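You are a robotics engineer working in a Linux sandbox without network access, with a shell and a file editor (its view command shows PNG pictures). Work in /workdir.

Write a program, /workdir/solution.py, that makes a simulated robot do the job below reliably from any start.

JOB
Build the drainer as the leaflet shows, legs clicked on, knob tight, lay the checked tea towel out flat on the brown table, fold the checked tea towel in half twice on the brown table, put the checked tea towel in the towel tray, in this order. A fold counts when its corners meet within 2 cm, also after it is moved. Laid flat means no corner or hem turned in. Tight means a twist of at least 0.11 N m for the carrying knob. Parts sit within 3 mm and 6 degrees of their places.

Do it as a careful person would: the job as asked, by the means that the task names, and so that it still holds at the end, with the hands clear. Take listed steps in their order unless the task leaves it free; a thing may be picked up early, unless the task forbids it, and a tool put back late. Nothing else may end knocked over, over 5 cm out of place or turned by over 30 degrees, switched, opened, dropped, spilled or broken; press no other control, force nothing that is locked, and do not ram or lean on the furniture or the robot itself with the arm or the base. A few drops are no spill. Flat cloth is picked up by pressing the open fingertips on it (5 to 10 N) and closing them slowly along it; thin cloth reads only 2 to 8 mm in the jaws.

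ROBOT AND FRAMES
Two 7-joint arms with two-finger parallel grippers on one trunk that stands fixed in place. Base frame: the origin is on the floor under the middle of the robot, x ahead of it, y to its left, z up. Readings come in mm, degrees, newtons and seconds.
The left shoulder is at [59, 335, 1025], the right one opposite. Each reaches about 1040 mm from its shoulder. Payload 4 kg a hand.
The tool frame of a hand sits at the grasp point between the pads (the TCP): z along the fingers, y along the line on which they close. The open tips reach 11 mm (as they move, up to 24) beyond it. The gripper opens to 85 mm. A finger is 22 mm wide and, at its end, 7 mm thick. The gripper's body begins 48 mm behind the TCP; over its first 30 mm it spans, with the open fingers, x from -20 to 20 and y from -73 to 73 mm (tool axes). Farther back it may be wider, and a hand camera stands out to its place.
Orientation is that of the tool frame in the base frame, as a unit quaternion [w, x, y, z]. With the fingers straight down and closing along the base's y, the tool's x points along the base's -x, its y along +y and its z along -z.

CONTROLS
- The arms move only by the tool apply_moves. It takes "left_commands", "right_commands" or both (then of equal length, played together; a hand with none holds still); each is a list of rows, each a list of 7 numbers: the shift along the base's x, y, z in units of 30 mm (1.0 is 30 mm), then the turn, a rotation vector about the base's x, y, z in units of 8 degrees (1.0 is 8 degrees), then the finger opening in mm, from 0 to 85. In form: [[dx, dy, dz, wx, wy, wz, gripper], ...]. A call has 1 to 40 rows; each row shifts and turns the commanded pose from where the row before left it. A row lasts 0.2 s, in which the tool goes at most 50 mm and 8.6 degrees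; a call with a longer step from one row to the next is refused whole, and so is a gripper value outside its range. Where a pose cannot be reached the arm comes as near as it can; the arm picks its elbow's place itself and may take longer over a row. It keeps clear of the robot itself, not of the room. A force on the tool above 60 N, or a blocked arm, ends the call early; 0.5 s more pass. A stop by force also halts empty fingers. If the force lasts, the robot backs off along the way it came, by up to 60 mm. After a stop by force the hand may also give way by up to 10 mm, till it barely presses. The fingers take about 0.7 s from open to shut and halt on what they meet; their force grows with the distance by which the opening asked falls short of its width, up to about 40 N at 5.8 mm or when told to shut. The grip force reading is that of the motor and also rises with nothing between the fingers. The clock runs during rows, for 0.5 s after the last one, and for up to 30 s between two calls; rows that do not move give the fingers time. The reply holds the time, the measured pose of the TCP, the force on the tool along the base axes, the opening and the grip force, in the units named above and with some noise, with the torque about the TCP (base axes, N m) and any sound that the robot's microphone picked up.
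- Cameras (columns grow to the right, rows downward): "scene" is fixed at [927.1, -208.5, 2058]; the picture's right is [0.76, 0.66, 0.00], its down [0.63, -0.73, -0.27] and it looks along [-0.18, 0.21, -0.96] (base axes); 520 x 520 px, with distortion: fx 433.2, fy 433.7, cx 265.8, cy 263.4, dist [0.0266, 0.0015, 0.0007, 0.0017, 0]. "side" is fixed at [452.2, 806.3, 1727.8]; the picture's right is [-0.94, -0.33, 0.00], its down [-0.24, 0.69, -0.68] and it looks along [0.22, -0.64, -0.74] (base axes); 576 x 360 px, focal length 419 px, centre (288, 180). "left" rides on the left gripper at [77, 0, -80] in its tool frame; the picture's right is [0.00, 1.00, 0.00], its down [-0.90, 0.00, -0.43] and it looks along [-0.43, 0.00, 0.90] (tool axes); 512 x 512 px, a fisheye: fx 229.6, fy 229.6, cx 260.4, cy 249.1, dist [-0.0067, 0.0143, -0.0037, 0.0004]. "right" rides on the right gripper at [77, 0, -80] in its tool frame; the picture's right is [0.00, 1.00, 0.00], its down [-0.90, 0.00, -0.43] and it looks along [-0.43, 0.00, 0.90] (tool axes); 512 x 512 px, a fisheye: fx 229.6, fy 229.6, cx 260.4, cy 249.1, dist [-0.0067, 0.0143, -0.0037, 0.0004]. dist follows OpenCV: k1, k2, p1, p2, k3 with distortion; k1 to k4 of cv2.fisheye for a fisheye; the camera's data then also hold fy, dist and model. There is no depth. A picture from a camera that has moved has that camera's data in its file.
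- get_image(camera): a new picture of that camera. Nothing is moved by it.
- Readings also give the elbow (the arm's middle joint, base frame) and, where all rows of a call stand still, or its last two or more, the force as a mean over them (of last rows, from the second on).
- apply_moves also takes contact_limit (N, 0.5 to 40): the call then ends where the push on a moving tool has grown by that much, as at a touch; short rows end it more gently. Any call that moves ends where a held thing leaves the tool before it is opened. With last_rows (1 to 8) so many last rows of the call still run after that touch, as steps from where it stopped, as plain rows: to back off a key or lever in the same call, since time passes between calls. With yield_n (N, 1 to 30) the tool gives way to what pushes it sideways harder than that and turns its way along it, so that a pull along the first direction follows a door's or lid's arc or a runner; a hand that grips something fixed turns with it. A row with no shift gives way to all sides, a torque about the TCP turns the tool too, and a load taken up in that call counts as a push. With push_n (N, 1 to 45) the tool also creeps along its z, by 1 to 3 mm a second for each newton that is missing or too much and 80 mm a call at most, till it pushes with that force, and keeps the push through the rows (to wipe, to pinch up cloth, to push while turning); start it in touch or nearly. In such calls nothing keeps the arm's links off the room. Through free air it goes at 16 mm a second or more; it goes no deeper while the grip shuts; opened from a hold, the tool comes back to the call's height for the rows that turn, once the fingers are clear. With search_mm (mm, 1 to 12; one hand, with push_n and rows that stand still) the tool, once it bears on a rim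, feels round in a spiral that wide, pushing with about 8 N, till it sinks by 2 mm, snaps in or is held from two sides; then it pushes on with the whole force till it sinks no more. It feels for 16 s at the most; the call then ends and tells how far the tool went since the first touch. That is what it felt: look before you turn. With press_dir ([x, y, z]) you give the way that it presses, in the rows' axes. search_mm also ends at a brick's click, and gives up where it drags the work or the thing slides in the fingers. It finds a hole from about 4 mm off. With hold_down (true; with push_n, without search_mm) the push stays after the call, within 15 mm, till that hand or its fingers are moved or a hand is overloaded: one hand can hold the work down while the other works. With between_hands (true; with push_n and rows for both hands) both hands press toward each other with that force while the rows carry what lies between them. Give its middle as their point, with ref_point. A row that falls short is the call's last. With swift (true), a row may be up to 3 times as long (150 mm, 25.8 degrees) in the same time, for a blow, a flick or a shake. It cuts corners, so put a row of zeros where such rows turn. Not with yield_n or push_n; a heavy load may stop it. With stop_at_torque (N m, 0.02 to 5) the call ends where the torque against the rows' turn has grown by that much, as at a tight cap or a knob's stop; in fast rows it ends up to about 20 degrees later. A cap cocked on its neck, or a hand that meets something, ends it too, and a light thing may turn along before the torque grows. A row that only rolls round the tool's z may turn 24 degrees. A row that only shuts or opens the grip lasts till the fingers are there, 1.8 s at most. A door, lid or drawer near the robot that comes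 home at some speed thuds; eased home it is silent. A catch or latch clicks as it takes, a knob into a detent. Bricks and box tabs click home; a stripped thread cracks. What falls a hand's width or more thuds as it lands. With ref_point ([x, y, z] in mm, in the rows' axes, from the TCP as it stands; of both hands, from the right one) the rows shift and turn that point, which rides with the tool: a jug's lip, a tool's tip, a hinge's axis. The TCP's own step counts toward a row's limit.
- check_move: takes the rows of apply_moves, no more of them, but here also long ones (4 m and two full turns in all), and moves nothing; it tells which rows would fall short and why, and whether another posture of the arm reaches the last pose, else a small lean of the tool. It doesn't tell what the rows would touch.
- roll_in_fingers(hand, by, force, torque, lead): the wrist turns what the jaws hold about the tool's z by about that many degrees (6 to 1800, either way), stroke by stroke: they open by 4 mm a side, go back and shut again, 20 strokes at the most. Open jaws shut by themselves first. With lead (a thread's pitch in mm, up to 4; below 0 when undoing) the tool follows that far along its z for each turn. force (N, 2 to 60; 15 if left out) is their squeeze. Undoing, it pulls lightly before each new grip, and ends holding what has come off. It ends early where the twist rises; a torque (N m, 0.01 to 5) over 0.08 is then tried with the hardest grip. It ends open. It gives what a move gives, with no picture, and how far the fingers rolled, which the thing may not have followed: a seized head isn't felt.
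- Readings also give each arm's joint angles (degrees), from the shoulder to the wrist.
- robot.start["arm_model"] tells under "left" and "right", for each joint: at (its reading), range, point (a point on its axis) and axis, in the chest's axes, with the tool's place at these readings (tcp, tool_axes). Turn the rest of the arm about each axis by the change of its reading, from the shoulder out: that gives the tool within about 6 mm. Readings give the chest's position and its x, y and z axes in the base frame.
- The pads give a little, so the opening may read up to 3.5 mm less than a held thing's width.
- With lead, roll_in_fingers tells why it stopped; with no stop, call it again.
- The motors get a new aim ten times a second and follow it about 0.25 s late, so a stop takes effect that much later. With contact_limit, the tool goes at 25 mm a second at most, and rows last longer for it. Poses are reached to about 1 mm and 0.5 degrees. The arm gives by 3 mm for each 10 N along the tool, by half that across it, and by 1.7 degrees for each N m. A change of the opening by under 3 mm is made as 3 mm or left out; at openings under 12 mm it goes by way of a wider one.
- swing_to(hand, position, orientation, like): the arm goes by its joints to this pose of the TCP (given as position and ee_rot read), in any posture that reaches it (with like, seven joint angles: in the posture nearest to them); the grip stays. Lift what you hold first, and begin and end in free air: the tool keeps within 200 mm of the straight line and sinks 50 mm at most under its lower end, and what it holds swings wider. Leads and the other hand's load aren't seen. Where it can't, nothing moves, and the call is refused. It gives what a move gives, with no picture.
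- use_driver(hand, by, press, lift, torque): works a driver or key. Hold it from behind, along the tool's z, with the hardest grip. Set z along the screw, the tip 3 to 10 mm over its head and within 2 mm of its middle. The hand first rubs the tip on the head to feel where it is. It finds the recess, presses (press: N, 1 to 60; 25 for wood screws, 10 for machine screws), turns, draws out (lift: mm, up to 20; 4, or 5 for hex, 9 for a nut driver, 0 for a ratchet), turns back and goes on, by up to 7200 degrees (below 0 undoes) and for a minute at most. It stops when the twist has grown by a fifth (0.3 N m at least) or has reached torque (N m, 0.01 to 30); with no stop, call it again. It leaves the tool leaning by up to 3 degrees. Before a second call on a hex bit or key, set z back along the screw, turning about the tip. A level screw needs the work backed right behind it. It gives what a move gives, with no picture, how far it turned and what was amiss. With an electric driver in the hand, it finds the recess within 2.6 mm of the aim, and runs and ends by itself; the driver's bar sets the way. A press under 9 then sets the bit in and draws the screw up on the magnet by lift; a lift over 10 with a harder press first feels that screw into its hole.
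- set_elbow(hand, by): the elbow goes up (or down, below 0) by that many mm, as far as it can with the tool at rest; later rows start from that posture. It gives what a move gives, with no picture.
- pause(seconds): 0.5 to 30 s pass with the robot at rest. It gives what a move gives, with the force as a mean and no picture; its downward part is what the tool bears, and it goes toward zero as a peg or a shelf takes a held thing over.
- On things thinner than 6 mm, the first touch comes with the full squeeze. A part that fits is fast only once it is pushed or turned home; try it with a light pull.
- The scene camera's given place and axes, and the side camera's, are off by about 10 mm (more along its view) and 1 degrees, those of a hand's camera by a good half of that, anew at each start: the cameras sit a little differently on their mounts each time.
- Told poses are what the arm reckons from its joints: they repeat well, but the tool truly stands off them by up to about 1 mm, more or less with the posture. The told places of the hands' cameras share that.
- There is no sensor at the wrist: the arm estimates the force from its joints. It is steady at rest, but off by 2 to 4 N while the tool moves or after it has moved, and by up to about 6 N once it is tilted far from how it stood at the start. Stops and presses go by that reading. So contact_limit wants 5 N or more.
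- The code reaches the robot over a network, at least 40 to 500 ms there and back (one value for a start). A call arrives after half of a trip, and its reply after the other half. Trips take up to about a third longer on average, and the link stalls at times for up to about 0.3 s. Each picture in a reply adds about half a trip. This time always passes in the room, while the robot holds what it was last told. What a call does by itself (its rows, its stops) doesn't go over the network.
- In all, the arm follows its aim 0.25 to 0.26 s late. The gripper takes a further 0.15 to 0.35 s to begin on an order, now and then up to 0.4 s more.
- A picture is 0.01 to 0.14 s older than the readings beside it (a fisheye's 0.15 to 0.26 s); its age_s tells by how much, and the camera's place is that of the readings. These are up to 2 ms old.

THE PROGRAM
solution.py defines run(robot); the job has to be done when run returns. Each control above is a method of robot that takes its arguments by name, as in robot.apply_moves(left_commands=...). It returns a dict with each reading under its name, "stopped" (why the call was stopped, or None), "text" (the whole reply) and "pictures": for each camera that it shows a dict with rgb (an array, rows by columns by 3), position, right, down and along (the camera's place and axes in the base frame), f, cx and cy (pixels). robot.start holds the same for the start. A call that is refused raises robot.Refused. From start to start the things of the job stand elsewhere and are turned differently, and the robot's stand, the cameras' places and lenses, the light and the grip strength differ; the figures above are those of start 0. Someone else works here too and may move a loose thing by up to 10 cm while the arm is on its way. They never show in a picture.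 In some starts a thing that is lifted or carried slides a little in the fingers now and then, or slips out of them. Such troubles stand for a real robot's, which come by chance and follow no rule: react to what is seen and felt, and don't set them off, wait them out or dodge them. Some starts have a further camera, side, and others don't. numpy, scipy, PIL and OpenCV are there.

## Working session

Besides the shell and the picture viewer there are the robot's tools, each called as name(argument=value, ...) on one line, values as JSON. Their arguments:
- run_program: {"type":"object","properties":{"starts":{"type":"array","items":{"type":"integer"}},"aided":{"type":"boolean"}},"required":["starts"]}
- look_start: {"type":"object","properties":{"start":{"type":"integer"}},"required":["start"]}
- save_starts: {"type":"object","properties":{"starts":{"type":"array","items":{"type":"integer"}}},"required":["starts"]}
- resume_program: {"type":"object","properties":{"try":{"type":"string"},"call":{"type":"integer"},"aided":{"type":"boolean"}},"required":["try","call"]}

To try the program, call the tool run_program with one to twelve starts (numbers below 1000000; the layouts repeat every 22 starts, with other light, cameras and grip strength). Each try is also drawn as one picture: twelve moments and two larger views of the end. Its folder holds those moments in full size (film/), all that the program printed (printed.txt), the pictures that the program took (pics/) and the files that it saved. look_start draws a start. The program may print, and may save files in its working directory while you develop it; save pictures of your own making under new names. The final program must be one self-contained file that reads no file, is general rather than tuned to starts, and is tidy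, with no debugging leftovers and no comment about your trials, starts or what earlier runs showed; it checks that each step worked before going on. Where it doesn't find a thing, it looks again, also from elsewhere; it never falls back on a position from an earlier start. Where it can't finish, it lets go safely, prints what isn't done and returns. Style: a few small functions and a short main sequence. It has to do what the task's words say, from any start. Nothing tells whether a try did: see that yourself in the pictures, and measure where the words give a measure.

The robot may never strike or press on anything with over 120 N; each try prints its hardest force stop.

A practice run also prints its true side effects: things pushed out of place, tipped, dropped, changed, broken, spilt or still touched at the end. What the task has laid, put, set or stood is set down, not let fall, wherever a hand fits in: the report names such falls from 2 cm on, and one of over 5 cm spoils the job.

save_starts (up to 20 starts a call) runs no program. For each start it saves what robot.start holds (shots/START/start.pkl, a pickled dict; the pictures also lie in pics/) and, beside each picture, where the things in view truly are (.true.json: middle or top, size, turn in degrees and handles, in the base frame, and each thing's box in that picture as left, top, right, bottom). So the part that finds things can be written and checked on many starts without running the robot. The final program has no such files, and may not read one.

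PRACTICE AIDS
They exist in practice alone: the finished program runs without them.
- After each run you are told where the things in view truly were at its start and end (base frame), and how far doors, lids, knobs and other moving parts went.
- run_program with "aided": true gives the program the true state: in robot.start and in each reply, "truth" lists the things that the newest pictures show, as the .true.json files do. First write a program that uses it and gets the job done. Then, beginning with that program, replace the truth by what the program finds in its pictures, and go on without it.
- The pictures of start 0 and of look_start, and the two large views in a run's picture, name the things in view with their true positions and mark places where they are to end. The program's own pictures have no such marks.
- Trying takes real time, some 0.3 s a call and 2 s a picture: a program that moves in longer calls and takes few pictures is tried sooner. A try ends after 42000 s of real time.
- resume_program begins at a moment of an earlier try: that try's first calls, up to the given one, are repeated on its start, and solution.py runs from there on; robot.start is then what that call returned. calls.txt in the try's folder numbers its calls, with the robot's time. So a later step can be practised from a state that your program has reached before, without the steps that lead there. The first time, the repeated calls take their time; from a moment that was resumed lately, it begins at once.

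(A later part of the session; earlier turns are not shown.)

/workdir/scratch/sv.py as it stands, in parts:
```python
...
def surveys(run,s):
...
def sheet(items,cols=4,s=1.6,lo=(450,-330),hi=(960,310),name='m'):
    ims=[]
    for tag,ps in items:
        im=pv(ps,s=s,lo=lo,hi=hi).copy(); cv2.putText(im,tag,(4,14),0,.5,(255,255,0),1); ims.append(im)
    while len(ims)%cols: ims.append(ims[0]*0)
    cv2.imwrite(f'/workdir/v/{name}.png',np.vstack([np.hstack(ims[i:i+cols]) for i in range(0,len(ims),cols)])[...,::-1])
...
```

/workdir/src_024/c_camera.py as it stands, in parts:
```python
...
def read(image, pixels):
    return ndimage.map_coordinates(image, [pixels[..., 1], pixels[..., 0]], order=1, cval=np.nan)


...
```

```bash
cd /workdir && cat dev/trace.py dev/dtrace.py dev/exp10.py dev/fake.py dev/kin.py mk.sh lg.sh dl.sh
```

```text
# ---------------------------------------------------------------- DEV ONLY
import functools, json, traceback
LOG = open("log.txt", "w"); DEPTH = [0]; STATE = {'pics': 0, 'truth': {}}
def fmt(x):
    if isinstance(x, (Part, Slab)): return x.name
    if isinstance(x, Layout): return 'L(%.1f,%.1f,%s)' % (x.edge, x.lane, fmt(x.tray)) if not STATE.get('sv') else ''
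    if isinstance(x, np.ndarray): return str(np.round(x, 1).tolist()).replace(' ', '') if x.size < 30 else '<%d>' % x.size
    if isinstance(x, (float, np.floating)): return '%.2f' % x
    if isinstance(x, (tuple, list)): return '(' + ','.join(map(fmt, x)) + ')'
    if isinstance(x, dict): return '{' + ','.join('%s:%s' % (k, fmt(v)) for k, v in x.items()) + '}' if 'rgb' not in x else 'pic'
    return '' if isinstance(x, Arms) else str(x)
def log(*a): print(' ' * DEPTH[0] + ' '.join(map(fmt, a)), file=LOG, flush=True)
def traced(name):
    f = globals()[name]
    @functools.wraps(f)
    def g(*a, **k):
        log('>', name, *a, k or ''); DEPTH[0] += 1
        try: r = f(*a, **k)
        finally: DEPTH[0] -= 1
        if r is not None: log('<', name, r)
        return r
    globals()[name] = g
def valued(name):
    f = globals()[name]
    def g(*a, **k):
        r = f(*a, **k); log('=', name, r); return r
    globals()[name] = g
class Spy:
    def __init__(s, robot): s.r = robot; s.start = robot.start; s.Refused = robot.Refused; s.n = 0; s.t = 0
    def __getattr__(s, name):
        def call(**k):
            if s.t > STATE.get('cap', 1e9): raise TimeoutError('cap')
            try: r = getattr(s.r, name)(**k)
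            except s.Refused as e: log('REFUSED', name, str(e)[:300]); raise
            s.n += 1; s.t = r.get('time') or s.t
            if name == 'get_image':
                STATE['pics'] += 1; T = r.get('truth') or []
                log('#%d' % s.n, 'pic', STATE['pics'], k['camera'])
                for t in T:
                    if 'own_corners' in t and STATE.get('cloth'): log('   towel', np.int32(t['own_corners']).tolist(), 'top', t['top_z'], str(t.get('lies_open')))
                json.dump(T, open('truth%03d.json' % STATE['pics'], 'w'))
            elif name != 'pause':
                extra = [l[:110] for l in r['text'].split('\n') if l and not l.startswith(('time', 'left_', 'right_', 'chest', 'stopped', '(left joints', '(right joints'))]
                opts = {a: b for a, b in k.items() if 'commands' not in a and a not in ('position', 'orientation', 'like')}
                for h in HANDS:
                    if h + '_commands' in k or k.get('hand') == h:
                        log('#%d' % s.n, '%.0fs' % s.t, h[0], np.array(r[h + '_position']), 'w', '%.1f/%.0f' % (r[h + '_width'], r[h + '_finger_force']), 'F', np.array(r[h + '_contact_force']), 'q' + str(np.int32(r[h + '_joint angles']).tolist()).replace(' ', ''), 'e%d' % r[h + '_elbow'][1], opts or '', (r['stopped'] or '')[:130].replace('the force on the tool changed by as much as was asked; the commanded pose now lies on the row', 'TOUCH'), extra or '')
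            return r
        return call
def guarded(robot, body):
    robot = Spy(robot)
    try: body(Arms(robot))
    except Unfinished as e: print('UNFINISHED', e); log('UNFINISHED', e)
    except Exception as e: print('ERROR', repr(e)[:150]); log(traceback.format_exc())
    print('t', robot.t)
for n in 'locate calibrate find_part find_fallen stand_up set_aside pick_up put_on sink_in height_at click_leg_on try_plate put_plate_on screw_knob_on'.split(): traced(n)
for n in 'fit_mount lying fallen best_grasp lower carrying'.split(): valued(n)
_fit = fit
def fit(pic, thing, place, free, reaches):
    r = _fit(pic, thing, place, free, reaches)
    if reaches != (3, 2): log('= fit', thing, np.array(place, float), r, contrast(pic, thing, r[0][:3]) if isinstance(thing, Part) else '')
    return r
_standing = standing
def standing(pic):
    r = _standing(pic); log('= standing', [(k, p[:2]) for k, p in r]); return r
def all_truth(A, tag):
    if 'truth' in A.robot.start:
        for t in A.robot.get_image(camera='scene')['truth']: log('ALL', tag, t['name'], np.array(t.get('centre', t.get('top', [0]))), t.get('tilt', ''), t.get('yaw', ''))
def run(robot):
    def body(arms):
        STATE['cap'] = 1750
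        drainer = build_drainer(arms); print('drainer', arms.robot.t); all_truth(arms, 'built')
        f = globals()['lay_of_the_land']; keep = []
        globals()['lay_of_the_land'] = lambda *a: keep.append(f(*a)) or keep[0]
        finish_towel(arms, drainer); clear_hands(arms)
        print('done', arms.robot.t); log('DONE'); towel_truth(arms, 'done'); all_truth(arms, 'done')
        STATE['cap'] = 1480
        cover = lay_flat(arms, keep[0], False); print('flat again', arms.robot.t); log('FLAT AGAIN')
        lay_by_hem(arms, keep[0], cover, 89.0, -1)
        lay_flat(arms, keep[0], False); print('flat thrice', arms.robot.t)
    guarded(robot, body)
"""kinematic stand-in robot (pseudo-inverse IK like the real one) to catch errors before a real run"""
import pickle, json, numpy as np, copy, kin
from scipy.spatial.transform import Rotation as Rot
def segdist(a,b,c,d):
    s=np.linspace(0,1,12)[:,None]; return np.linalg.norm((a+(b-a)*s)[:,None]-(c+(d-c)*s)[None],axis=2).min()
class Fake:
    class Refused(Exception): pass
    def __init__(s,n,q=None,verbose=False):
        s.start=pickle.load(open(f'/workdir/shots/{n}/start.pkl','rb')); s.start['truth']=json.load(open(f'/workdir/shots/{n}/pics/000_scene.true.json'))['things']
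        s.st={k:v for k,v in s.start.items() if k!='pictures'}; s.st['pictures']={}; s.verbose=verbose
        s.q={h:np.array(q[h] if q else s.start[h+'_joint angles'],float) for h in ('left','right')}; s.read(); s.start.update({k:v for k,v in s.st.items() if k!='pictures'}); s.n=0
    def read(s):
        for h,q in s.q.items():
            p,T,J,P=kin.fk(h,q); r=Rot.from_matrix(T).as_quat()
            s.st.update({h+'_position':list(p),h+'_ee_rot':[r[3],*r[:3]],h+'_joint angles':list(q),h+'_elbow':list(P[3]),h+'_finger_force':35})
    def apply_moves(s,**k):
        st=s.st=copy.deepcopy(s.st); m=3 if k.get('swift') else 1; s.n+=1
        hs=[h for h in s.q if k.get(h+'_commands')]; n=len(k[hs[0]+'_commands']); assert n<=40
        goal={h:kin.fk(h,s.q[h])[:2] for h in hs}; note={}
        def worst(key,v): note[key]=max(note.get(key,-1e9),round(float(v)))
        for i in range(n):
            for h in hs:
                r=np.array(k[h+'_commands'][i]); w=r[3:6]*8; p,T=goal[h]
                pure=np.linalg.norm(r[:3])<1e-6 and np.linalg.norm(np.cross(w,T[:,2]))<0.3
                assert np.linalg.norm(r[:3])*30<=50*m and np.linalg.norm(w)<=max(8.6*m,24*pure) and 0<=r[6]<=85,(h,r)
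                q0=s.q[h]
                for _ in range(2):
                    p=p+r[:3]*15; T=Rot.from_rotvec(w/2,degrees=True).as_matrix()@T; s.q[h]=kin.step(h,s.q[h],p,T,n=2)
                goal[h]=p,T; tcp,R,J,P=kin.fk(h,s.q[h]); e=np.linalg.norm(tcp-p); d=np.linalg.norm(P[5]-P[1]); q=s.q[h]
                if e>2: worst(h+' MISS',e)
                if d>722: worst(h+' far',d)
                for j in np.flatnonzero((q<kin.LO+6)|(q>kin.HI-6)): worst(h+' lim%d'%(j+1),abs(q[j]))
                if np.abs(q-q0).max()>25: worst(h+' fast',np.abs(q-q0).max())
                if h=='left' and P[3][1]>600: worst('left ELBOW y',P[3][1])
                for t in np.linspace(0,1,6):
                    x=P[3]+(P[5]-P[3])*t
                    if x[0]>450 and x[2]<830 or h=='left' and x[0]>470 and x[1]>190 and x[2]<960: worst(h+' LOW',-x[2])
                st[h+'_width']=max(r[6],2)
            L,R=(kin.fk(h,s.q[h]) for h in s.q); d=min(segdist(a,b,c,e) for a,b in ((L[3][3],L[3][5]),(L[3][5],L[3][6])) for c,e in ((R[3][3],R[3][5]),(R[3][5],R[3][6])))
            if d<170: worst('ARMS',-d)
        s.read(); st['time']+=n*.2+.8; st['text']=''; st['stopped']=None
        if note or s.verbose: print('#%d'%s.n,*(f"{h[0]} {np.int32(st[h+'_position']).tolist()} q{np.int32(s.q[h]).tolist()} e{np.int32(st[h+'_elbow']).tolist()}".replace(', ',',') for h in hs),note or '')
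        return st
    def pause(s,**k): s.st['time']+=1; return s.st
    def get_image(s,camera): return dict(pictures={camera:s.start['pictures'].get(camera)},truth=[],stopped=None,text='')
    def set_elbow(s,hand,by):
        q=s.q[hand]; p,T,J,P=kin.fk(hand,q); z1=P[3][2]+by
        for _ in range(200):
            P=kin.fk(hand,q); v=np.linalg.svd(P[2])[2][-1]; z=P[3][3][2]
            best=min((kin.step(hand,q+sg*v*2,p,T,n=2) for sg in (1,-1)),key=lambda x:abs(kin.fk(hand,x)[3][3][2]-z1))
            if abs(kin.fk(hand,best)[3][3][2]-z1)>=abs(z-z1)-.02: break
            q=best
        s.q[hand]=q; s.st=copy.deepcopy(s.st); s.read(); s.st['text']=''; s.st['stopped']=None
        if s.verbose: print('elbow',hand,np.int32(q),np.int32(s.st[hand+'_elbow']))
        return s.st
    def swing_to(s,hand,position,orientation,like):
        T=Rot.from_quat(np.roll(orientation,-1)).as_matrix(); p=np.array(position); q=np.array(like,float)
        for i in range(80):
            F=kin.fk(hand,q); e=np.r_[(p-F[0])/1000,Rot.from_matrix(T@F[1].T).as_rotvec()]; J=F[2]; Ji=J.T@np.linalg.inv(J@J.T+1e-4*np.eye(6))
            d=np.degrees(Ji@e)+(i<70)*.3*(np.eye(7)-np.linalg.pinv(J)@J)@(like-q); q=np.clip(q+d/max(1,np.abs(d).max()/15),kin.LO,kin.HI)
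        path=np.array([kin.fk(hand,s.q[hand]+(q-s.q[hand])*t)[0] for t in np.linspace(0,1,21)]); dev=np.linalg.norm(np.cross(path-path[0],(p-path[0])/np.linalg.norm(p-path[0])),axis=1).max()
        s.q[hand]=q; s.st=copy.deepcopy(s.st); s.read(); s.st['text']=''; s.st['stopped']=None; s.st['time']+=3
        if s.verbose or dev>190: print('swing',hand,np.int32(q),np.int32(s.st[hand+'_elbow']),'off line',int(dev),'sink',int(min(path[0,2],p[2])-path[:,2].min()))
        return s.st
import pickle, numpy as np
from scipy.spatial.transform import Rotation as Rot
M=pickle.load(open('/workdir/shots/0/start.pkl','rb'))['arm_model']
def fk(h,q):
    m=M[h]; R=np.eye(3); t=np.zeros(3); P=[]; A=[]
    for p,a,q0,qi in zip(m['point'],m['axis'],m['at'],q):
        p=R@p+t; a=R@a; a=a/np.linalg.norm(a); r=Rot.from_rotvec(a*np.radians(qi-q0)).as_matrix()
        P.append(p); A.append(a); R=r@R; t=r@(t-p)+p
    tcp=R@m['tcp']+t; T=R@np.array(m['tool_axes']).T; P=np.array(P); A=np.array(A)
    J=np.vstack([np.cross(A,tcp-P).T/1000,A.T]); z=np.array([0,0,1024.9])
    return tcp+z,T,J,P+z
LIM=np.array([175,126,175,0,175,117,175.]); LO=-LIM.copy(); HI=LIM.copy(); LO[3]=2; HI[3]=145
def step(h,q,p,T,W=np.ones(7),n=4):
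    q=np.array(q,float)
    for it in range(60):
        tcp,R,J,P=fk(h,q); e=np.r_[(p-tcp)/1000,Rot.from_matrix(T@R.T).as_rotvec()]; w=W.copy()
        if np.abs(e).max()<4e-4: break
        for _ in range(3):
            Jw=J*w; d=np.degrees(w*(Jw.T@np.linalg.solve(Jw@Jw.T+1e-4*np.eye(6),e))); d/=max(1,np.abs(d).max()/4)
            bad=(q+d<LO)|(q+d>HI)
            if not bad.any(): break
            w[bad]=1e-3
        q=np.clip(q+d,LO,HI)
    return q
cd /workdir; cat src/[a-z]_*.py "$@" > solution.py; python3 -m py_compile solution.py && wc -l solution.py
# lg.sh RUN START [from] [to]
grep -v "^ *towel ((788\| pic [0-9]" /workdir/runs/$1_start$2/log.txt | sed -E "s/\((left|right) joints allow[^)]*\)?//; s/\((left|right) j[^)]*$//; s/stopped in row [0-9]+ \((left|right) hand\)://; s/; the commanded pose is now the measured one//; s/,0.0,0.0\]/]/g; s/\.0([],])/\1/g; s/ +$//"
# dl.sh RUN START FROMCALL TOCALL : compact drainer log
sh lg.sh $1 $2 | awk -v a=$3 -v b=$4 '{ if (match($0,/^ *#[0-9]+/)) { n=substr($0,RSTART,RLENGTH); gsub(/[ #]/,"",n); n+=0 } if (n>=a && n<=b) print }' | grep -v "= standing\|= lying\|= fit" | sed -E 's/^ +//; s/ q\[.*\] e-?[0-9]+//; s/\.[0-9]([],])/\1/g; s/ l \[/ [/' | cut -c1-170
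```

```bash
cd /workdir && sh lg.sh 025 208 | awk '/^DONE/{f=1} f' | grep -v "ALL done" | sed -E 's/^ +//; s/ q\[[^]]*\] e-?[0-9]+//; s/\.[0-9]([],])/\1/g' | cut -c1-200 | head -120
```

```text
DONE
TRUE done ((567,-508,748),(567,-511,746),(568,-514,745),(572,-509,752)) top 760 open 0.26 gaps (3,6,3,6,8,9)
> lay_flat   False
#525 1118s l [551,142,1019] w 85.2/0 F [-1,0,-0]
#525 1118s r [550,-159,1019] w 85.2/0 F [0,-1,-0]
TRUE survey ((567,-508,748),(567,-511,746),(568,-514,745),(572,-509,752)) top 760 open 0.26 gaps (3,6,3,6,8,9)
= is_rectangle False
= lies_crosswise True
> fetch   <198000>
#531 1125s l [516,399,1019] w 85.2/0 F [-1,1,-1]
> pinch  {right:[698,-426,745,-188]} [697,-426] 40
#532 1129s r [697,-425,791] w 40.0/0 F [-0,0,-0]
#533 1131s r [698,-425,770] w 40.5/0 F [-1,0,-0] {contact_limit:8}
#534 1140s r [699,-426,771] w 6.8/4 F [-0,-0,8] {push_n:8,press_dir:(0,0,-1)}
#535 1142s r [697,-425,784] w 2.0/37 F [-0,-0,-1]
TRUE gather ((569,-508,748),(568,-512,747),(569,-515,745),(587,-513,751)) top 773 open 0.25 gaps (4,7,3,18,19,19)
< pinch True
> string_out
#537 1144s l [515,400,1019] w 85.2/0 F [-2,0,-1]
#538 1153s r [753,-65,968] w 2.0/37 F [-2,-0,-0]
#539 1155s r [739,-180,778] w 2.0/37 F [-0,-0,0]
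#540 1157s r [739,-180,778] w 40.0/0 F [-0,-0,-1]
#541 1158s r [739,-179,848] w 40.0/0 F [0,2,-1]
#542 1161s l [550,140,1019] w 85.2/0 F [-1,1,-1]
#542 1161s r [550,-159,1020] w 85.2/0 F [-1,1,0]
TRUE survey ((721,-24,744),(797,47,741),(798,24,742),(724,-80,741)) top 815 open 0.24 gaps (104,90,23,56,146,127)
= is_rectangle False
= lies_crosswise False
> lay_by_hem   <198000> -30.96 -1
> pinch  {left:[872,82,745,149,23,-13],right:[704,-122,742,-211,10,-6]} [811,-54] 32
#548 1170s l [862,86,788] w 32.0/0 F [-0,0,-1]
#548 1170s r [699,-119,790] w 31.6/0 F [0,-0,-2]
#549 1172s l [862,87,768] w 32.0/0 F [-1,0,0] {contact_limit:8}
#549 1172s r [700,-120,769] w 31.6/0 F [-0,-0,1] {contact_limit:8}
#550 1181s l [865,87,767] w 2.4/39 F [-1,1,8] {push_n:8,press_dir:(0,0,-1)}
#550 1181s r [700,-119,768] w 7.7/4 F [-1,-0,7] {push_n:8,press_dir:(0,0,-1)}
#551 1184s l [863,88,778] w 2.0/38 F [-1,0,-2]
#551 1184s r [700,-119,782] w 1.5/30 F [-1,-0,-1]
TRUE gather ((720,-23,741),(804,55,741),(794,23,741),(714,-78,741)) top 811 open 0.24 gaps (114,87,33,55,160,128)
< pinch True
> draw_over_table   {left:0.00,right:0.00} -1 265.21
#553 1185s l [862,87,838] w 2.0/38 F [-0,-0,-2]
#553 1185s r [699,-120,841] w 1.5/30 F [-0,-0,-1]
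#554 1188s l [740,110,1168] w 2.0/38 F [-1,0,-2]
#554 1188s r [741,-129,1170] w 1.2/28 F [-1,-2,-3]
TRUE carry_between ((764,-101,905),(745,130,1028),(759,103,806),(744,-162,1028)) top 1162 open 0.16 gaps (262,226,224,138,292,346)
#556 1190s l [740,116,1169] w 2.0/38 F [-1,0,-2]
#556 1190s r [740,-135,1169] w 1.2/28 F [-1,-0,-1]
#557 1194s l [740,195,1169] w 2.0/38 F [-1,-2,-1] {contact_limit:5}  TOUCH's li
#557 1194s r [740,-214,1169] w 1.2/28 F [-1,1,-2] {contact_limit:5}  TOUCH's li
#558 1196s l [739,199,1170] w 2.0/38 F [-2,-3,-1] {contact_limit:5}  TOUCH's lin
#558 1196s r [740,-217,1169] w 1.2/29 F [-0,2,-4] {contact_limit:5}  TOUCH's lin
= stretch 403.20
#559 1198s l [876,193,1182] w 2.0/38 F [-3,-1,-2]
#559 1198s r [875,-212,1185] w 1.2/28 F [-3,1,-2]
TRUE carry_between ((886,-84,964),(893,190,1051),(934,78,865),(903,-230,1049)) top 1187 open 0.15 gaps (287,195,220,169,420,360)
#561 1200s l [875,193,1183] w 2.0/38 F [-3,-2,-2]
#561 1200s r [875,-212,1184] w 1.2/28 F [-2,0,-3]
#562 1205s l [492,194,775] w 2.0/38 F [-1,1,-0]
#562 1205s r [490,-213,776] w 0.0/17 F [-1,0,-1]
TRUE carry_between ((686,-71,741),(572,176,741),(859,86,742),(570,-212,741)) top 770 open 0.59 gaps (272,233,300,182,388,415)
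< draw_over_table False
< lay_by_hem False
> string_out
#564 1208s r [516,-400,1020] w 84.8/0 F [-1,-1,-1]
#565 1217s l [753,46,968] w 2.0/39 F [-1,0,-2]
#566 1220s l [739,161,778] w 2.0/37 F [-0,0,-1]
#567 1222s l [739,161,778] w 40.0/0 F [-0,1,-1]
#568 1223s l [739,161,848] w 40.0/0 F [-0,0,-3]
#569 1226s l [551,140,1019] w 85.2/0 F [-2,1,-1]
#569 1226s r [550,-161,1019] w 84.8/0 F [-0,0,-0]
TRUE survey ((770,-56,742),(760,102,741),(841,10,741),(644,-81,741)) top 798 open 0.28 gaps (158,96,122,128,216,217)
= is_rectangle False
= lies_crosswise False
> lay_by_hem   <198000> -15.58 -1
#575 1234s r [516,-399,1019] w 84.8/0 F [-0,-0,-0]
> pinch  {left:[724,134,742,164,11,-3]} [789,3] 32
#576 1238s l [719,135,789] w 31.6/0 F [-1,1,-1]
#577 1240s l [719,135,768] w 31.6/0 F [-1,0,1] {contact_limit:8}
#578 1243s l [720,133,767] w 2.4/39 F [-0,-1,7] {push_n:8,press_dir:(0,0,-1)}
#579 1245s l [718,135,780] w 2.4/39 F [-1,0,-2]
TRUE gather ((770,-56,742),(761,104,741),(841,10,741),(644,-81,741)) top 798 open 0.28 gaps (160,96,123,128,218,217)
< pinch True
#581 1247s l [719,157,776] w 2.4/39 F [-0,0,-0]
> pinch  {right:[674,-66,742,-195,11,-3]} [789,3] 32
#582 1252s r [669,-65,789] w 32.0/0 F [0,0,0]
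#583 1254s r [668,-65,767] w 32.0/0 F [-0,0,-1] {contact_limit:8}
#584 1257s r [671,-64,766] w 0.0/25 F [-1,-1,7] {push_n:8,press_dir:(0,0,-1)}
#585 1258s r [668,-65,780] w 0.0/25 F [-0,-1,-1]   the held thing left the tool
TRUE gather ((766,-54,742),(761,104,741),(841,10,741),(642,-77,741)) top 797 open 0.28 gaps (158,98,123,126,216,217)
#587 1260s r [668,-64,767] w 0.0/24 F [-1,-0,0]
#588 1261s r [668,-65,765] w 40.0/0 F [-0,-0,2]
#589 1263s r [667,-64,835] w 40.0/0 F [0,-1,-1]
#590 1264s r [676,-60,789] w 40.0/0 F [-1,-0,-1]
#591 1266s r [676,-60,766] w 40.0/0 F [0,-0,-0] {contact_limit:8}
#592 1275s r [678,-58,766] w 2.4/13 F [-0,-1,8] {push_n:8,press_dir:(0,0,-1)}
#593 1276s r [675,-60,777] w 2.4/13 F [-1,0,-1]
#594 1278s r [676,-60,778] w 2.0/39 F [-1,0,-0]
TIGHTEN {left:(2.40,39.00),right:(2.40,12.80)} {left:(2.40,38.70),right:(2.00,39.10)}
TRUE gather ((758,-55,742),(761,104,741),(841,10,741),(646,-57,748)) top 796 open 0.27 gaps (159,105,123,112,197,206)
< pinch True
> draw_over_table   {left:0.00,right:0.00} -1 211.15
#596 1279s l [718,157,836] w 2.4/39 F [-0,-0,-1]
#596 1279s r [675,-60,838] w 2.0/39 F [0,-1,-1]
#597 1282s l [741,84,1169] w 2.4/39 F [-1,0,-2]
#597 1282s r [741,-103,1170] w 2.0/38 F [-1,-1,-3]
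TRUE carry_between ((839,-17,917),(745,136,1016),(822,91,804),(726,-107,1131)) top 1161 open 0.15 gaps (205,157,229,258,269,394)
#599 1284s l [741,89,1169] w 2.4/39 F [-1,-0,-2]
#599 1284s r [741,-108,1170] w 2.0/38 F [0,-0,-1]
#600 1291s l [740,226,1169] w 2.4/39 F [-2,-2,-1] {contact_limit:5}  TOUCH's li
#600 1291s r [740,-244,1171] w 2.4/39 F [-1,2,-1] {contact_limit:5}  TOUCH's li
= stretch 464.28
#601 1292s l [875,222,1183] w 2.4/38 F [-3,-2,-3]
#601 1292s r [875,-242,1182] w 2.4/39 F [-1,1,-0]
TRUE carry_between ((914,27,999),(890,251,1033),(934,86,856),(875,-247,1141)) top 1188 open 0.12 gaps (227,155,245,311,509,442)
#603 1294s l [875,222,1184] w 2.4/39 F [-2,-2,-3]
#603 1294s r [875,-242,1183] w 2.4/38 F [-0,1,-1]
#604 1299s l [492,224,777] w 2.4/39 F [-0,-2,0]
#604 1299s r [493,-242,777] w 2.4/39 F [0,3,1]
TRUE carry_between ((687,15,742),(583,211,741),(826,60,751),(470,-250,744)) top 781 open 0.5 gaps (221,146,286,342,474,472)
```

```bash
cd /workdir && ls runs/025_start208 | head; ls runs/025_start208/film; cat scratch/sv.py scratch/pp.py scratch/t6.py scratch/s0.py; cat dev/ctrace.py dev/exp8.py
```

```text
calls.txt
cover01.npz
cover02.npz
cover03.npz
cover04.npz
cover05.npz
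cover06.npz
cover07.npz
cover08.npz
cover09.npz
00_0s.png
01_157s.png
02_787s.png
03_946s.png
04_1077s.png
05_1184s.png
06_1259s.png
07_1354s.png
08_1374s.png
09_1407s.png
10_1459s.png
11_1481s.png
exec(open('/workdir/scratch/s0.py').read())
import sys
def surveys(run,s):
    fs=sorted(x for x in glob.glob(f'/workdir/runs/{run}_start{s}/pics/*.png') if '/000_' not in x)
    L=open(f'/workdir/runs/{run}_start{s}/log.txt').read()
    cams=dict((int(a),b) for a,b in re.findall(r'pic (\d+) (left|right|scene)',L))
    out={}
    for n,p in re.findall(r'SURVEY (\d+) pic (\d+)',L):
        p=int(p); idx=[p-1,p] if cams[p]=='right' and cams.get(p-1)=='left' and cams.get(p-2)!='zz' else [p]
        ps=[cam.load(fs[i-1]) for i in idx]
        if len(ps)==2 and np.linalg.norm(ps[0]['position']-ps[1]['position'])>330: ps=ps[1:]
        out[int(n)]=ps
    return out
def sheet(items,cols=4,s=1.6,lo=(450,-330),hi=(960,310),name='m'):
    ims=[]
    for tag,ps in items:
        im=pv(ps,s=s,lo=lo,hi=hi).copy(); cv2.putText(im,tag,(4,14),0,.5,(255,255,0),1); ims.append(im)
    while len(ims)%cols: ims.append(ims[0]*0)
    cv2.imwrite(f'/workdir/v/{name}.png',np.vstack([np.hstack(ims[i:i+cols]) for i in range(0,len(ims),cols)])[...,::-1])
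if __name__=='__main__':
    items=[]
    for a in sys.argv[2:]:
        s,*ns=a.split(':'); S=surveys(sys.argv[1],s)
        items+=[(f'{s}:{n}',S[n]) for n in (map(int,ns[0].split(',')) if ns else S)]
    sheet(items)
exec(open('/workdir/scratch/s0.py').read())
def pics_of(run,s):
    fs=sorted(x for x in glob.glob(f'/workdir/runs/{run}_start{s}/pics/*.png') if '/000_' not in x)
    L=open(f'/workdir/runs/{run}_start{s}/log.txt').read()
    return {int(c):fs[int(p)-1] for c,p in re.findall(r'#(\d+) pic (\d+)',L)}
def after(run,s,call,k=0):
    P=pics_of(run,s); c=[c for c in sorted(P) if c>call][k]; return c,P[c]
if __name__=='__main__':
    ims=[]
    for a in sys.argv[2:]:
        s,call,*k=map(int,a.split(':')); c,f=after(sys.argv[1],s,call,*k); im=cv2.imread(f)[20:340,76:436].copy(); cv2.putText(im,f'{s}#{c}',(4,14),0,.5,(0,255,255),1); ims.append(im)
    while len(ims)%4: ims.append(ims[0]*0)
    cv2.imwrite('/workdir/v/m.png',np.vstack([np.hstack(ims[i:i+4]) for i in range(0,len(ims),4)]))
exec(open('/workdir/scratch/pp.py').read().split("if __name__")[0])
def mount_of(run,s):
    return np.array(eval(re.search(r'fit_mount \((\[[^]]*\])',open(f'/workdir/runs/{run}_start{s}/log.txt').read())[1]))
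def load(run,s,f):
    p=remounted(cam.load(f),mount_of(run,s)); return dict(p,**tints(p))
if __name__=='__main__':
    L=open('/workdir/runs/022_start134/log.txt').read(); cs=[int(c) for c in re.findall(r'#(\d+) pic \d+ left\n(?:.*towel.*\n)?\s*= fallen \[',L)][:2]; print(cs)
    ims=[]
    for run,s,c in [('025',209,60),('025',211,214)]+[('022',134,c-1) for c in cs]:
        p=load(run,s,after(run,s,c)[1]); d=np.uint8(np.nan_to_num(p['dark'])*255)
        ims.append(np.vstack([p['rgb'][30:290,96:416],np.dstack([d]*3)[30:290,96:416]]))
    cv2.imwrite('/workdir/v/m.png',np.hstack(ims)[...,::-1])
import glob,re,sys
sys.path.insert(0,'/workdir/dev'); import cam
for _f in sorted(glob.glob('/workdir/src/[a-z]_*.py')): exec(open(_f).read())
def pv(pics,z=742,s=1.5,lo=(440,-340),hi=(1000,320)):
    G=grid(lo,hi,z,s)[::-1,::-1]
    out=[]
    for p in pics:
        m=project(p,G).astype(np.float32); out.append(cv2.remap(p['rgb'],m[...,0],m[...,1],cv2.INTER_CUBIC))
    return np.where((G[...,1]>-20)[...,None],out[0],out[-1])
for n in 'lay_of_the_land pinch string_out open_heap lay_by_hem draw_over_table fetch lay_flat fold_lengthwise turn_strip jut_out take_end lay_end fold_across fold_twice put_in_tray'.split(): traced(n)
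for n in 'stretch near_hem is_rectangle lies_crosswise'.split(): valued(n)
def towel_truth(A, tag):
    if 'truth' not in A.robot.start: return
    for cam in ('scene', 'left', 'right'):
        for t in A.robot.get_image(camera=cam).get('truth') or []:
            if 'own_corners' in t:
                E = np.array(t['own_corners'], float); STATE['E'] = E
                log('TRUE', tag, np.int32(E).tolist(), 'top', int(t['top_z']), 'open', str(t['lies_open']), 'gaps', np.int32([np.linalg.norm(E[i] - E[j]) for i in range(4) for j in range(i)]).tolist()); return E
_survey = survey
def survey(arms, views, height=2):
    c = _survey(arms, views, height); STATE['sv'] = STATE.get('sv', 0) + 1; np.savez_compressed('cover%02d.npz' % STATE['sv'], c=c)
    h = heading_of(c); K = corners_of(c, h)
    log('SURVEY', STATE['sv'], 'pic', STATE['pics'], 'head', h, np.int32(K).tolist(), 'sides', np.int32(np.linalg.norm(K - np.roll(K, 1, 0), axis=1)).tolist(), 'area %.3f' % share_of(c, TOWEL), 'blunt', bluntness(c), 'ymax', SPOTS[c][:, 1].max())
    towel_truth(arms, 'survey'); return c
def after(name):
    f = globals()[name]
    def g(arms, *a, **k):
        r = f(arms, *a, **k); towel_truth(arms, name); return r
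    globals()[name] = g
for n in 'gather carry_between carry_end'.split(): after(n)
_tighten = tighten
def tighten(arms):
    if STATE.get('no_tighten'): return
    before = {h: (arms.width(h), arms.reply[h + '_finger_force']) for h in gripping(arms)}; n = arms.robot.n
    _tighten(arms)
    if arms.robot.n > n:
        log('TIGHTEN', before, {h: (arms.width(h), arms.reply[h + '_finger_force']) for h in before})
        STATE['drops'] = STATE.get('drops', 0) + (len(gripping(arms)) < len(before))
        STATE['no_tighten'] = STATE['drops'] > 1
VARIANTS = dict(A=dict(at=(-99, -71), skew=35, turn=-35, lean=25, hang=280), B=dict(at=(-104, -72), skew=35, turn=-15, lean=40, hang=283),
                C=dict(at=(-104, -32), skew=0, turn=0, lean=25, hang=232), D=dict(at=(-104, 0), skew=0, turn=0, lean=25, hang=232))
def force_drops(which):
    f = globals()['pick_up']
    def g(arms, part, drainer):
        r = f(arms, part, drainer)
        if part in which:
            which.remove(part); log('FORCED DROP', part)
            arms.move({'left': np.r_[640, 170, arms.aim['left'][2] + 20, arms.aim['left'][3], 14, 6]})
            arms.fingers(['left'], [opening_for(part)])
        return r
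    globals()['pick_up'] = g
def run(robot):
    k = layout_no(robot)
    def drainer(arms):
        STATE['cap'] = 1300
        if k == 2: force_drops([LEG, KNOB, CUP])
        build_drainer(arms); clear_hands(arms); print('done')
    def cloth(arms):
        STATE['cap'] = 600
        HOLD.update(VARIANTS[{3: 'A', 14: 'A', 4: 'B', 15: 'B', 5: 'C', 16: 'C', 17: 'D', 19: 'D'}[k]])
        clear_table(arms)
        base = calibrate(arms, 'left', BASE)
        layout = lay_of_the_land(arms, base)
        globals()['lay_of_the_land'] = lambda *a: layout
        if k in (14, 15, 16, 19): globals()['locate'] = lambda *a: np.array([670, -60, 770, 0, 0, 0.])
        finish_towel(arms, base)
        print('done', arms.robot.t); log('DONE')
        lay_flat(arms, layout, False)
        print('flat again')
    guarded(robot, drainer if k in (13, 0, 1, 2) else cloth)
```

```bash
cd /workdir && sh lg.sh 025 208 | awk '/^ *#605/{f=1} f' | sed -E 's/^ +//; s/ q\[[^]]*\] e-?[0-9]+//; s/\.[0-9]([],])/\1/g' | grep -v "^TRUE gather\|^= " | cut -c1-170 | head -150 | grep -v "^#.* \(l\|r\) .* w [3-9][0-9]" ; python3 -c "
import cv2,glob,numpy as np
fs=sorted(glob.glob('runs/025_start208/film/*.png'))[6:]
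ims=[cv2.imread(f) for f in fs]; print(ims[0].shape)
ims=[cv2.resize(i,None,fx=520/i.shape[1],fy=520/i.shape[1]) for i in ims]
cv2.imwrite('v/m.png',np.vstack([np.hstack(ims[:3]),np.hstack(ims[3:6])]))"
```

```text
(400, 640, 3)
```

View /workdir/v/m.png

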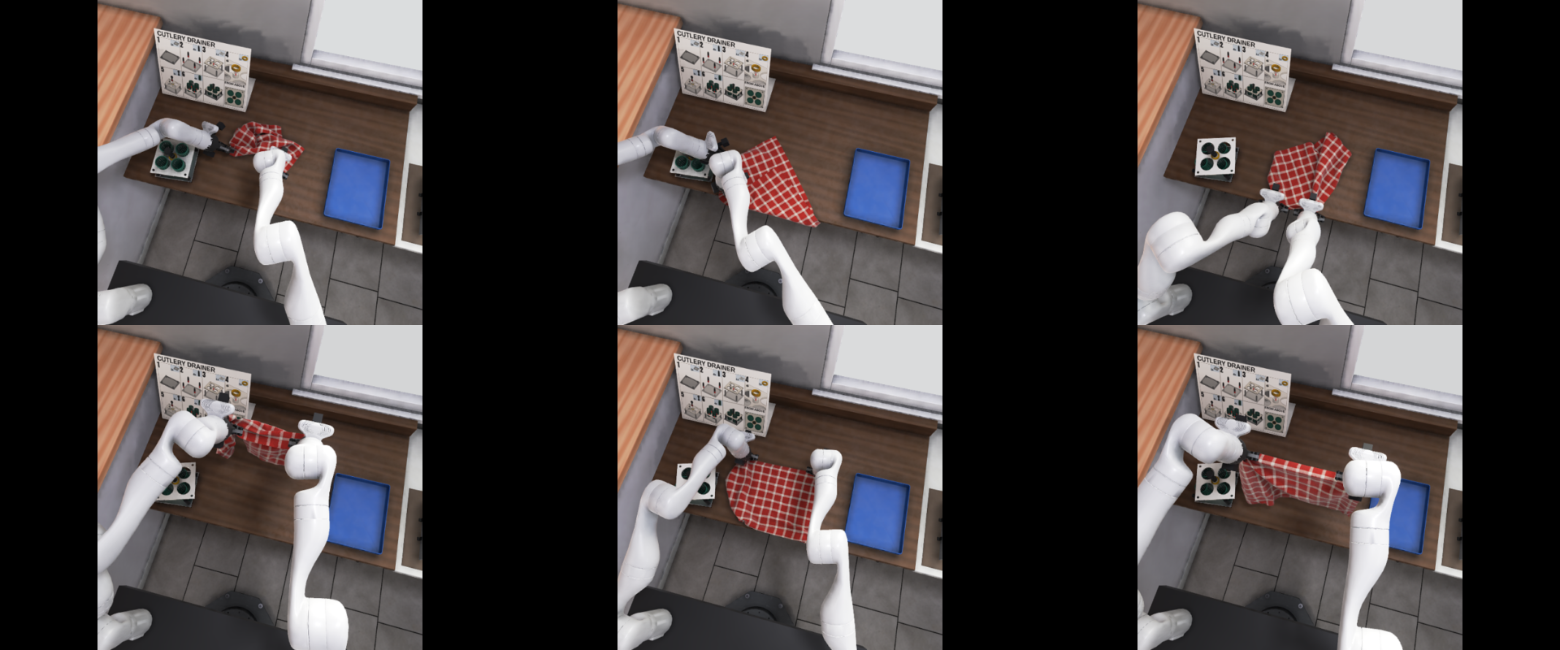

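```bash
cd /workdir && sh lg.sh 025 208 | awk '/^ *#604/{f=1} f' | sed -E 's/^ +//; s/ q\[[^]]*\] e-?[0-9]+//; s/\.[0-9]([],])/\1/g' | grep -v "^TRUE gather\|^= " | cut -c1-190 | sed -n 20,75p; sh lg.sh 025 208 | grep "ALL done" | head -12
```

```text
#620 1328s l [649,226,769] w 0.0/19 F [-2,0,0]
#621 1330s l [649,226,768] w 40.0/0 F [-1,0,0]
#622 1331s l [649,226,839] w 40.0/0 F [-2,0,-2]
#623 1333s l [646,218,788] w 40.0/0 F [0,0,-0]
#624 1334s l [646,217,767] w 40.0/1 F [-1,0,1] {contact_limit:8}
#625 1338s l [647,216,768] w 2.4/33 F [-2,-1,7] {push_n:8,press_dir:(0,0,-1)}
#626 1339s l [646,218,783] w 2.0/33 F [-1,0,-2]
< pinch True
#628 1341s l [646,227,790] w 2.0/33 F [-6,-12,13]
> pinch  {right:[508,208,742,-230,-7,9]} [603,53] 32
#629 1346s r [511,203,790] w 31.6/0 F [-1,-0,-0]
#630 1349s r [512,203,767] w 31.6/0 F [-1,0,1] {contact_limit:8}
#631 1353s r [513,204,766] w 2.0/34 F [-1,1,6] {push_n:8,press_dir:(0,0,-1)}
#632 1354s r [511,202,779] w 2.0/34 F [0,-0,-0]
< pinch True
> draw_over_table   {left:0.00,right:0.00} -1 141.75
#634 1356s l [642,263,837] w 2.4/35 F [-6,-5,-2]
#634 1356s r [514,175,841] w 2.0/34 F [5,6,0]
#635 1360s l [742,74,1169] w 3.6/39 F [0,-14,-1]
#635 1360s r [733,-86,1165] w 2.4/35 F [-2,15,-4]
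TRUE carry_between ((727,-114,814),(748,1,1064),(777,140,958),(663,-35,741)) top 1164 open 0.12 gaps (275,296,177,125,335,301)
#637 1362s l [742,75,1170] w 4.1/39 F [0,-18,-1]
#637 1362s r [732,-88,1165] w 2.4/35 F [-3,19,-2]
#638 1363s l [739,72,1170] w 2.7/36 F [-1,-6,-0] {contact_limit:5}  TOUCH's line
#638 1363s r [728,-83,1164] w 2.0/34 F [-0,5,-3] {contact_limit:5}  TOUCH's line
#639 1364s l [739,71,1169] w 2.4/35 F [-1,-4,-1] {contact_limit:5}  TOUCH's lin
#639 1364s r [725,-80,1163] w 2.0/34 F [-1,6,-1] {contact_limit:5}  TOUCH's lin
#640 1366s l [876,63,1184] w 2.4/34 F [-2,-3,-1]
#640 1366s r [875,-82,1182] w 2.0/33 F [-3,1,-3]
TRUE carry_between ((893,-127,842),(906,-2,1076),(883,94,984),(845,-90,741)) top 1189 open 0.12 gaps (265,262,134,117,351,307)
#642 1368s l [876,63,1184] w 2.4/34 F [-2,-3,-1]
#642 1368s r [875,-82,1183] w 2.0/34 F [-2,1,-3]
#643 1373s l [492,64,779] w 2.4/35 F [0,-4,0]
#643 1373s r [492,-83,779] w 2.0/34 F [-1,4,-1]
TRUE carry_between ((800,-158,741),(581,7,741),(672,94,741),(816,-97,743)) top 784 open 0.49 gaps (274,282,125,63,256,239)
#645 1376s l [493,61,779] w 30.4/0 F [-1,0,-2]
#645 1376s r [490,-81,780] w 29.9/0 F [0,-0,-1]
#646 1378s l [492,68,848] w 30.4/0 F [-0,1,-1]
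#646 1378s r [493,-88,848] w 29.9/0 F [-2,1,-2]
< draw_over_table True
< lay_by_hem True
#647 1380s l [550,140,1019] w 84.8/0 F [-1,1,-1]
#647 1380s r [551,-159,1019] w 85.2/0 F [-1,1,-1]
TRUE survey ((795,-158,741),(580,7,741),(672,94,741),(815,-98,743)) top 782 open 0.5 gaps (271,280,126,63,257,239)
> lay_by_hem   <198000> 79.02 -1
> pinch  {left:[508,-94,742,259,-2,-11],right:[782,-184,743,-101,3,15]} [663,-32] 32
#653 1388s l [508,-88,789] w 31.6/0 F [-0,-0,0]
#653 1388s r [781,-190,789] w 32.5/0 F [-0,-0,-1]
#654 1390s l [509,-89,767] w 32.0/0 F [-0,0,1] {contact_limit:8}
#654 1390s r [780,-190,767] w 32.5/0 F [0,-1,0] {contact_limit:8}
#655 1399s l [512,-91,767] w 2.0/35 F [-0,1,8] {push_n:8,press_dir:(0,0,-1)}
#655 1399s r [783,-190,767] w 6.5/5 F [-1,1,7] {push_n:8,press_dir:(0,0,-1)}
#656 1400s l [509,-89,779] w 2.0/35 F [1,0,-2]
#656 1400s r [780,-190,777] w 1.5/39 F [-0,0,-0]
< pinch True
> draw_over_table   {left:0.00,right:0.00} -1 287.96
ALL done drainer base [613,371,754] 0 -85.00
ALL done hole plate [613,371,828] 0 -84.00
ALL done cutlery cup [644,408,797] 0 -7.00
ALL done cutlery cup [650,340,797] 0 -92.00
ALL done cutlery cup [582,334,797] 0 -26.00
ALL done cutlery cup [576,401,797] 0 -145.00
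ALL done marker ring [613,371,823] 0 -77.00
ALL done drainer leg [687,309,789] 0 -106.00
ALL done drainer leg [539,433,789] 0 -125.00
ALL done drainer leg [675,445,789] 0 -60.00
ALL done drainer leg [552,297,789] 0 -99.00
ALL done carrying knob [613,371,865] 0 -90.00
```

```bash
cd /workdir && for s in 201 202 203 204 205 206 207; do echo == $s; sh lg.sh 025 $s | awk '/^DONE/{f=1} f' | sed -E 's/^ +//' | grep "^SURVEY\|^FLAT\|^> lay_by_hem\|^> fetch\|^< lay_by_hem False\|UNFIN" | sed -E 's/pic [0-9]+ //; s/\(\(.*\)\) sides/sides/; s/<198000>//; s/blunt.*//' | tr '\n' '|' | sed -E 's/SURVEY [0-9]+ head/\n h/g' | cut -c1-130; echo; done; grep -h "> pinch" runs/025_start20[1-8]/log.txt | head -0; for s in 201 202 203 204 205 206 207 208; do grep -A8 "> open_heap" runs/025_start$s/log.txt | grep "> pinch" | head -1 | cut -c1-150; done
```

```text
== 201
> fetch   |> lay_by_hem    -56.31 -1|< lay_by_hem False|> lay_by_hem    -10.41 -1|> lay_by_hem    -45.00 1|> lay_by_hem    4.09 -1

== 202
> fetch   |> lay_by_hem    -24.54 -1|< lay_by_hem False|> lay_by_hem    22.72 -1|> lay_by_hem    -2.96 1|FLAT AGAIN|> lay_by_hem  

== 203
> fetch   |> lay_by_hem    -56.63 -1|> lay_by_hem    -9.93 1|> lay_by_hem    0.78 -1|> lay_by_hem    0.00 1|> lay_by_hem    6.25 -

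== 204
> fetch   |> lay_by_hem    -18.74 -1|> lay_by_hem    81.87 -1|> lay_by_hem    -2.58 1|> lay_by_hem    0.82 -1|> lay_by_hem    1.39

== 205
> fetch   |> lay_by_hem    -35.18 -1|> lay_by_hem    0.00 1|> lay_by_hem    0.84 -1|> lay_by_hem    1.66 1|FLAT AGAIN|> lay_by_hem

== 206
> fetch   |> lay_by_hem    -41.73 -1|> lay_by_hem    -25.82 1|> lay_by_hem    20.41 -1|

== 207
> fetch   |> lay_by_hem    -36.43 -1|> lay_by_hem    81.87 -1|> lay_by_hem    87.95 -1|> lay_by_hem    -24.17 1|> lay_by_hem    0.

  > pinch  {left:[792.0,100.0,743.8,158.3,18.6,-7.4]} [829.4,-31.8] 32 
  > pinch  {left:[790.0,104.0,743.8,158.5,18.6,-7.3]} [832.3,-31.6] 32 
  > pinch  {left:[790.0,106.0,743.8,159.0,18.7,-7.2]} [831.3,-31.0] 32 
  > pinch  {left:[792.0,102.0,743.8,158.0,18.5,-7.5]} [831.0,-30.6] 32 
  > pinch  {left:[790.0,102.0,743.8,158.6,18.6,-7.3]} [829.6,-30.2] 32 
  > pinch  {left:[790.0,104.0,743.8,158.5,18.6,-7.3]} [830.1,-32.9] 32 
  > pinch  {left:[792.0,104.0,743.8,158.5,18.6,-7.3]} [832.3,-31.0] 32 
  > pinch  {left:[790.0,104.0,743.8,158.1,18.6,-7.5]} [830.8,-31.5] 32 
```

```bash
cd /workdir && for s in 201 202 203 204 205 206 207; do echo == $s; sh lg.sh 025 $s | awk '/^DONE/{f=1} f' | sed -E 's/^ +//' | grep "^TRUE survey\|^FLAT\|^> lay_by_hem\|^> fetch\|^< lay_by_hem False\|UNFIN\|^= is_rect.*True" | sed -E 's/<198000>//; s/top [0-9]+ //; s/gaps.*//; s/,7[4-9][0-9]\)/)/g; s/TRUE survey//' | tr '\n' ' ' | sed -E 's/ \(\(/\n((/g; s/ +/ /g; s/lay_by_hem/hem/g' | cut -c1-130; echo; done
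```

```text
== 201

((568,-504),(567,-514),(570,-519),(573,-505)) open 0.27 > fetch 
((711,-19),(823,42),(859,7),(703,-93)) open 0.24 > hem -56.31 -1 < hem False 
((700,-127),(801,79),(836,6),(809,-15)) open 0.18 > hem -10.41 -1 
((499,-88),(677,135),(849,52),(650,-79)) open 0.44 > hem -45.00 1 
((678,-298),(600,127),(825,197),(805,-299)) open 0.62 > hem 4.09 -1 
((490,-241),(487,237),(857,251),(850,-262)) open 0.97 > hem -0.60 1 

== 202

((570,-508),(572,-515),(575,-518),(575,-513)) open 0.26 > fetch 
((721,48),(780,43),(799,-17),(727,-150)) open 0.27 > hem -24.54 -1 < hem False 
((772,-94),(604,100),(785,-81),(736,-137)) open 0.25 > hem 22.72 -1 
((675,-216),(504,201,651),(705,185),(627,-296)) open 0.55 > hem -2.96 1 
((532,-299),(516,213),(887,222),(876,-282)) open 0.98 = is_rectangle True FLAT AGAIN > hem 89.00 -1 
((481,104,732),(923,191),(900,-121),(499,-167)) open 0.78 > hem -86.31 -1 
((517,-242),(534,155),(857,190),(771,-245)) open 0.89 > hem -5.60 1 
((520,-300),(513,196),(884,198),(820,-219)) open 0.94 > hem 0.00 -1 

== 203

((571,-513),(567,-512),(568,-515),(577,-516)) open 0.26 > fetch 
((729,1),(791,17),(790,33),(713,-172)) open 0.25 > hem -56.63 -1 
((567,-194),(587,116),(835,198),(707,-156)) open 0.67 > hem -9.93 1 
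((513,-257),(517,199),(887,201),(805,-210)) open 0.85 > hem 0.78 -1 
((505,-219),(475,223,714),(829,248),(818,-227)) open 0.89 > hem 0.00 1 
((548,-185),(509,200),(879,239),(872,-200)) open 0.87 > hem 6.25 -1 
((495,-136),(491,217),(861,221),(800,-235)) open 0.87 > hem -1.76 1 
((508,-222),(513,218),(884,223),(848,-259)) open 0.93 > hem 0.00 -1 
((482,-199),(485,204),(844,233),(815,-244)) open 0.87 > hem 1.15 1 
((518,-264),(517,218),(885,218),(832,-249)) open 0.9 > hem 0.00 -1 

== 204

((565,-508),(562,-517),(563,-520),(571,-511)) open 0.26 > fetch 
((729,57),(737,11),(814,58),(717,-92)) open 0.22 > hem -18.74 -1 
((487,103,700),(912,101),(843,-96),(545,-118)) open 0.64 > hem 81.87 -1 
((766,243),(749,-231),(537,-176),(586,176)) open 0.66 > hem -2.58 1 
((823,201),(888,-240),(517,-244),(527,254)) open 0.96 > hem 0.82 -1 
((812,228),(852,-239),(481,-243),(476,248,720)) open 0.96 > hem 1.39 1 
((863,209),(886,-238),(514,-250),(508,258)) open 0.97 > hem 1.15 -1 
((807,253),(825,-247),(488,-227),(495,247)) open 0.9 > hem -1.05 1 
((832,231),(890,-263),(523,-244),(553,264)) open 0.93 > hem -2.31 -1 
((778,245),(829,-197),(488,-248),(487,244)) open 0.93 > hem 0.46 1 
((866,249),(847,-188),(538,-246),(575,257)) open 0.89 > hem -2.66 -1 

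== 205

((565,-508),(564,-511),(565,-514),(573,-513)) open 0.26 > fetch 
((738,-32),(793,30),(793,1),(714,-93)) open 0.27 > hem -35.18 -1 
((666,-124),(565,176),(846,78),(599,-207)) open 0.59 > hem 0.00 1 
((496,-238),(538,131),(906,164),(727,-110)) open 0.78 > hem 0.84 -1 
((484,-238),(497,207),(849,258),(843,-251)) open 0.94 > hem 1.66 1 
((516,-274),(513,235),(885,240),(884,-275)) open 0.99 = is_rectangle True FLAT AGAIN > hem 89.00 -1 
((494,113),(897,192),(886,-133),(517,-156)) open 0.78 > hem -88.60 -1 
((513,-205),(541,192),(852,243),(793,-245)) open 0.9 > hem -3.81 1 
((534,-293),(512,217),(885,234),(894,-274)) open 0.99 > hem 2.12 -1 

== 206

((565,-509),(564,-511),(564,-515),(573,-512)) open 0.26 > fetch 
((759,-36),(814,3),(770,40),(719,-127)) open 0.27 > hem -41.73 -1 
((650,-108),(574,128),(846,103),(527,-217)) open 0.6 > hem -25.82 1 
((799,-300),(536,110),(887,244),(894,-230)) open 0.72 > hem 20.41 -1 

== 207

((563,-510),(563,-515),(567,-515),(570,-512)) open 0.26 > fetch 
((710,-5),(780,-18),(779,12),(756,-159)) open 0.24 > hem -36.43 -1 
((535,-117),(656,46),(858,57),(649,-121)) open 0.59 > hem 81.87 -1 
((599,140),(832,-59),(741,-121),(547,-72)) open 0.64 > hem 87.95 -1 
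((871,159),(634,-262),(569,-112),(663,98)) open 0.61 > hem -24.17 1 
((876,227),(879,-276),(546,-283),(550,214)) open 0.93 > hem 0.00 -1 
((819,249),(794,-262),(487,-274),(468,220,729)) open 0.9 > hem 1.33 1 
((895,231),(862,-255),(567,-299),(529,201)) open 0.92 > hem 3.58 -1 
((779,225),(791,-248),(504,-270),(487,218)) open 0.88 > hem 1.77 1 
```

```bash
cd /workdir && for s in 203 204 207; do grep -c SURVEY runs/025_start$s/log.txt; done; python3 - <<'E'
exec(open('/workdir/scratch/sv.py').read().split("if __name__")[0])
items=[]
for s,k in (('203',7),('204',7),('207',4)):
    S=surveys('025',s); ns=sorted(S)[-k:]
    items+=[(f'{s}:{n}',S[n]) for n in ns]
sheet(items,cols=5,s=1.9)
E
```

```text
20
21
19
```

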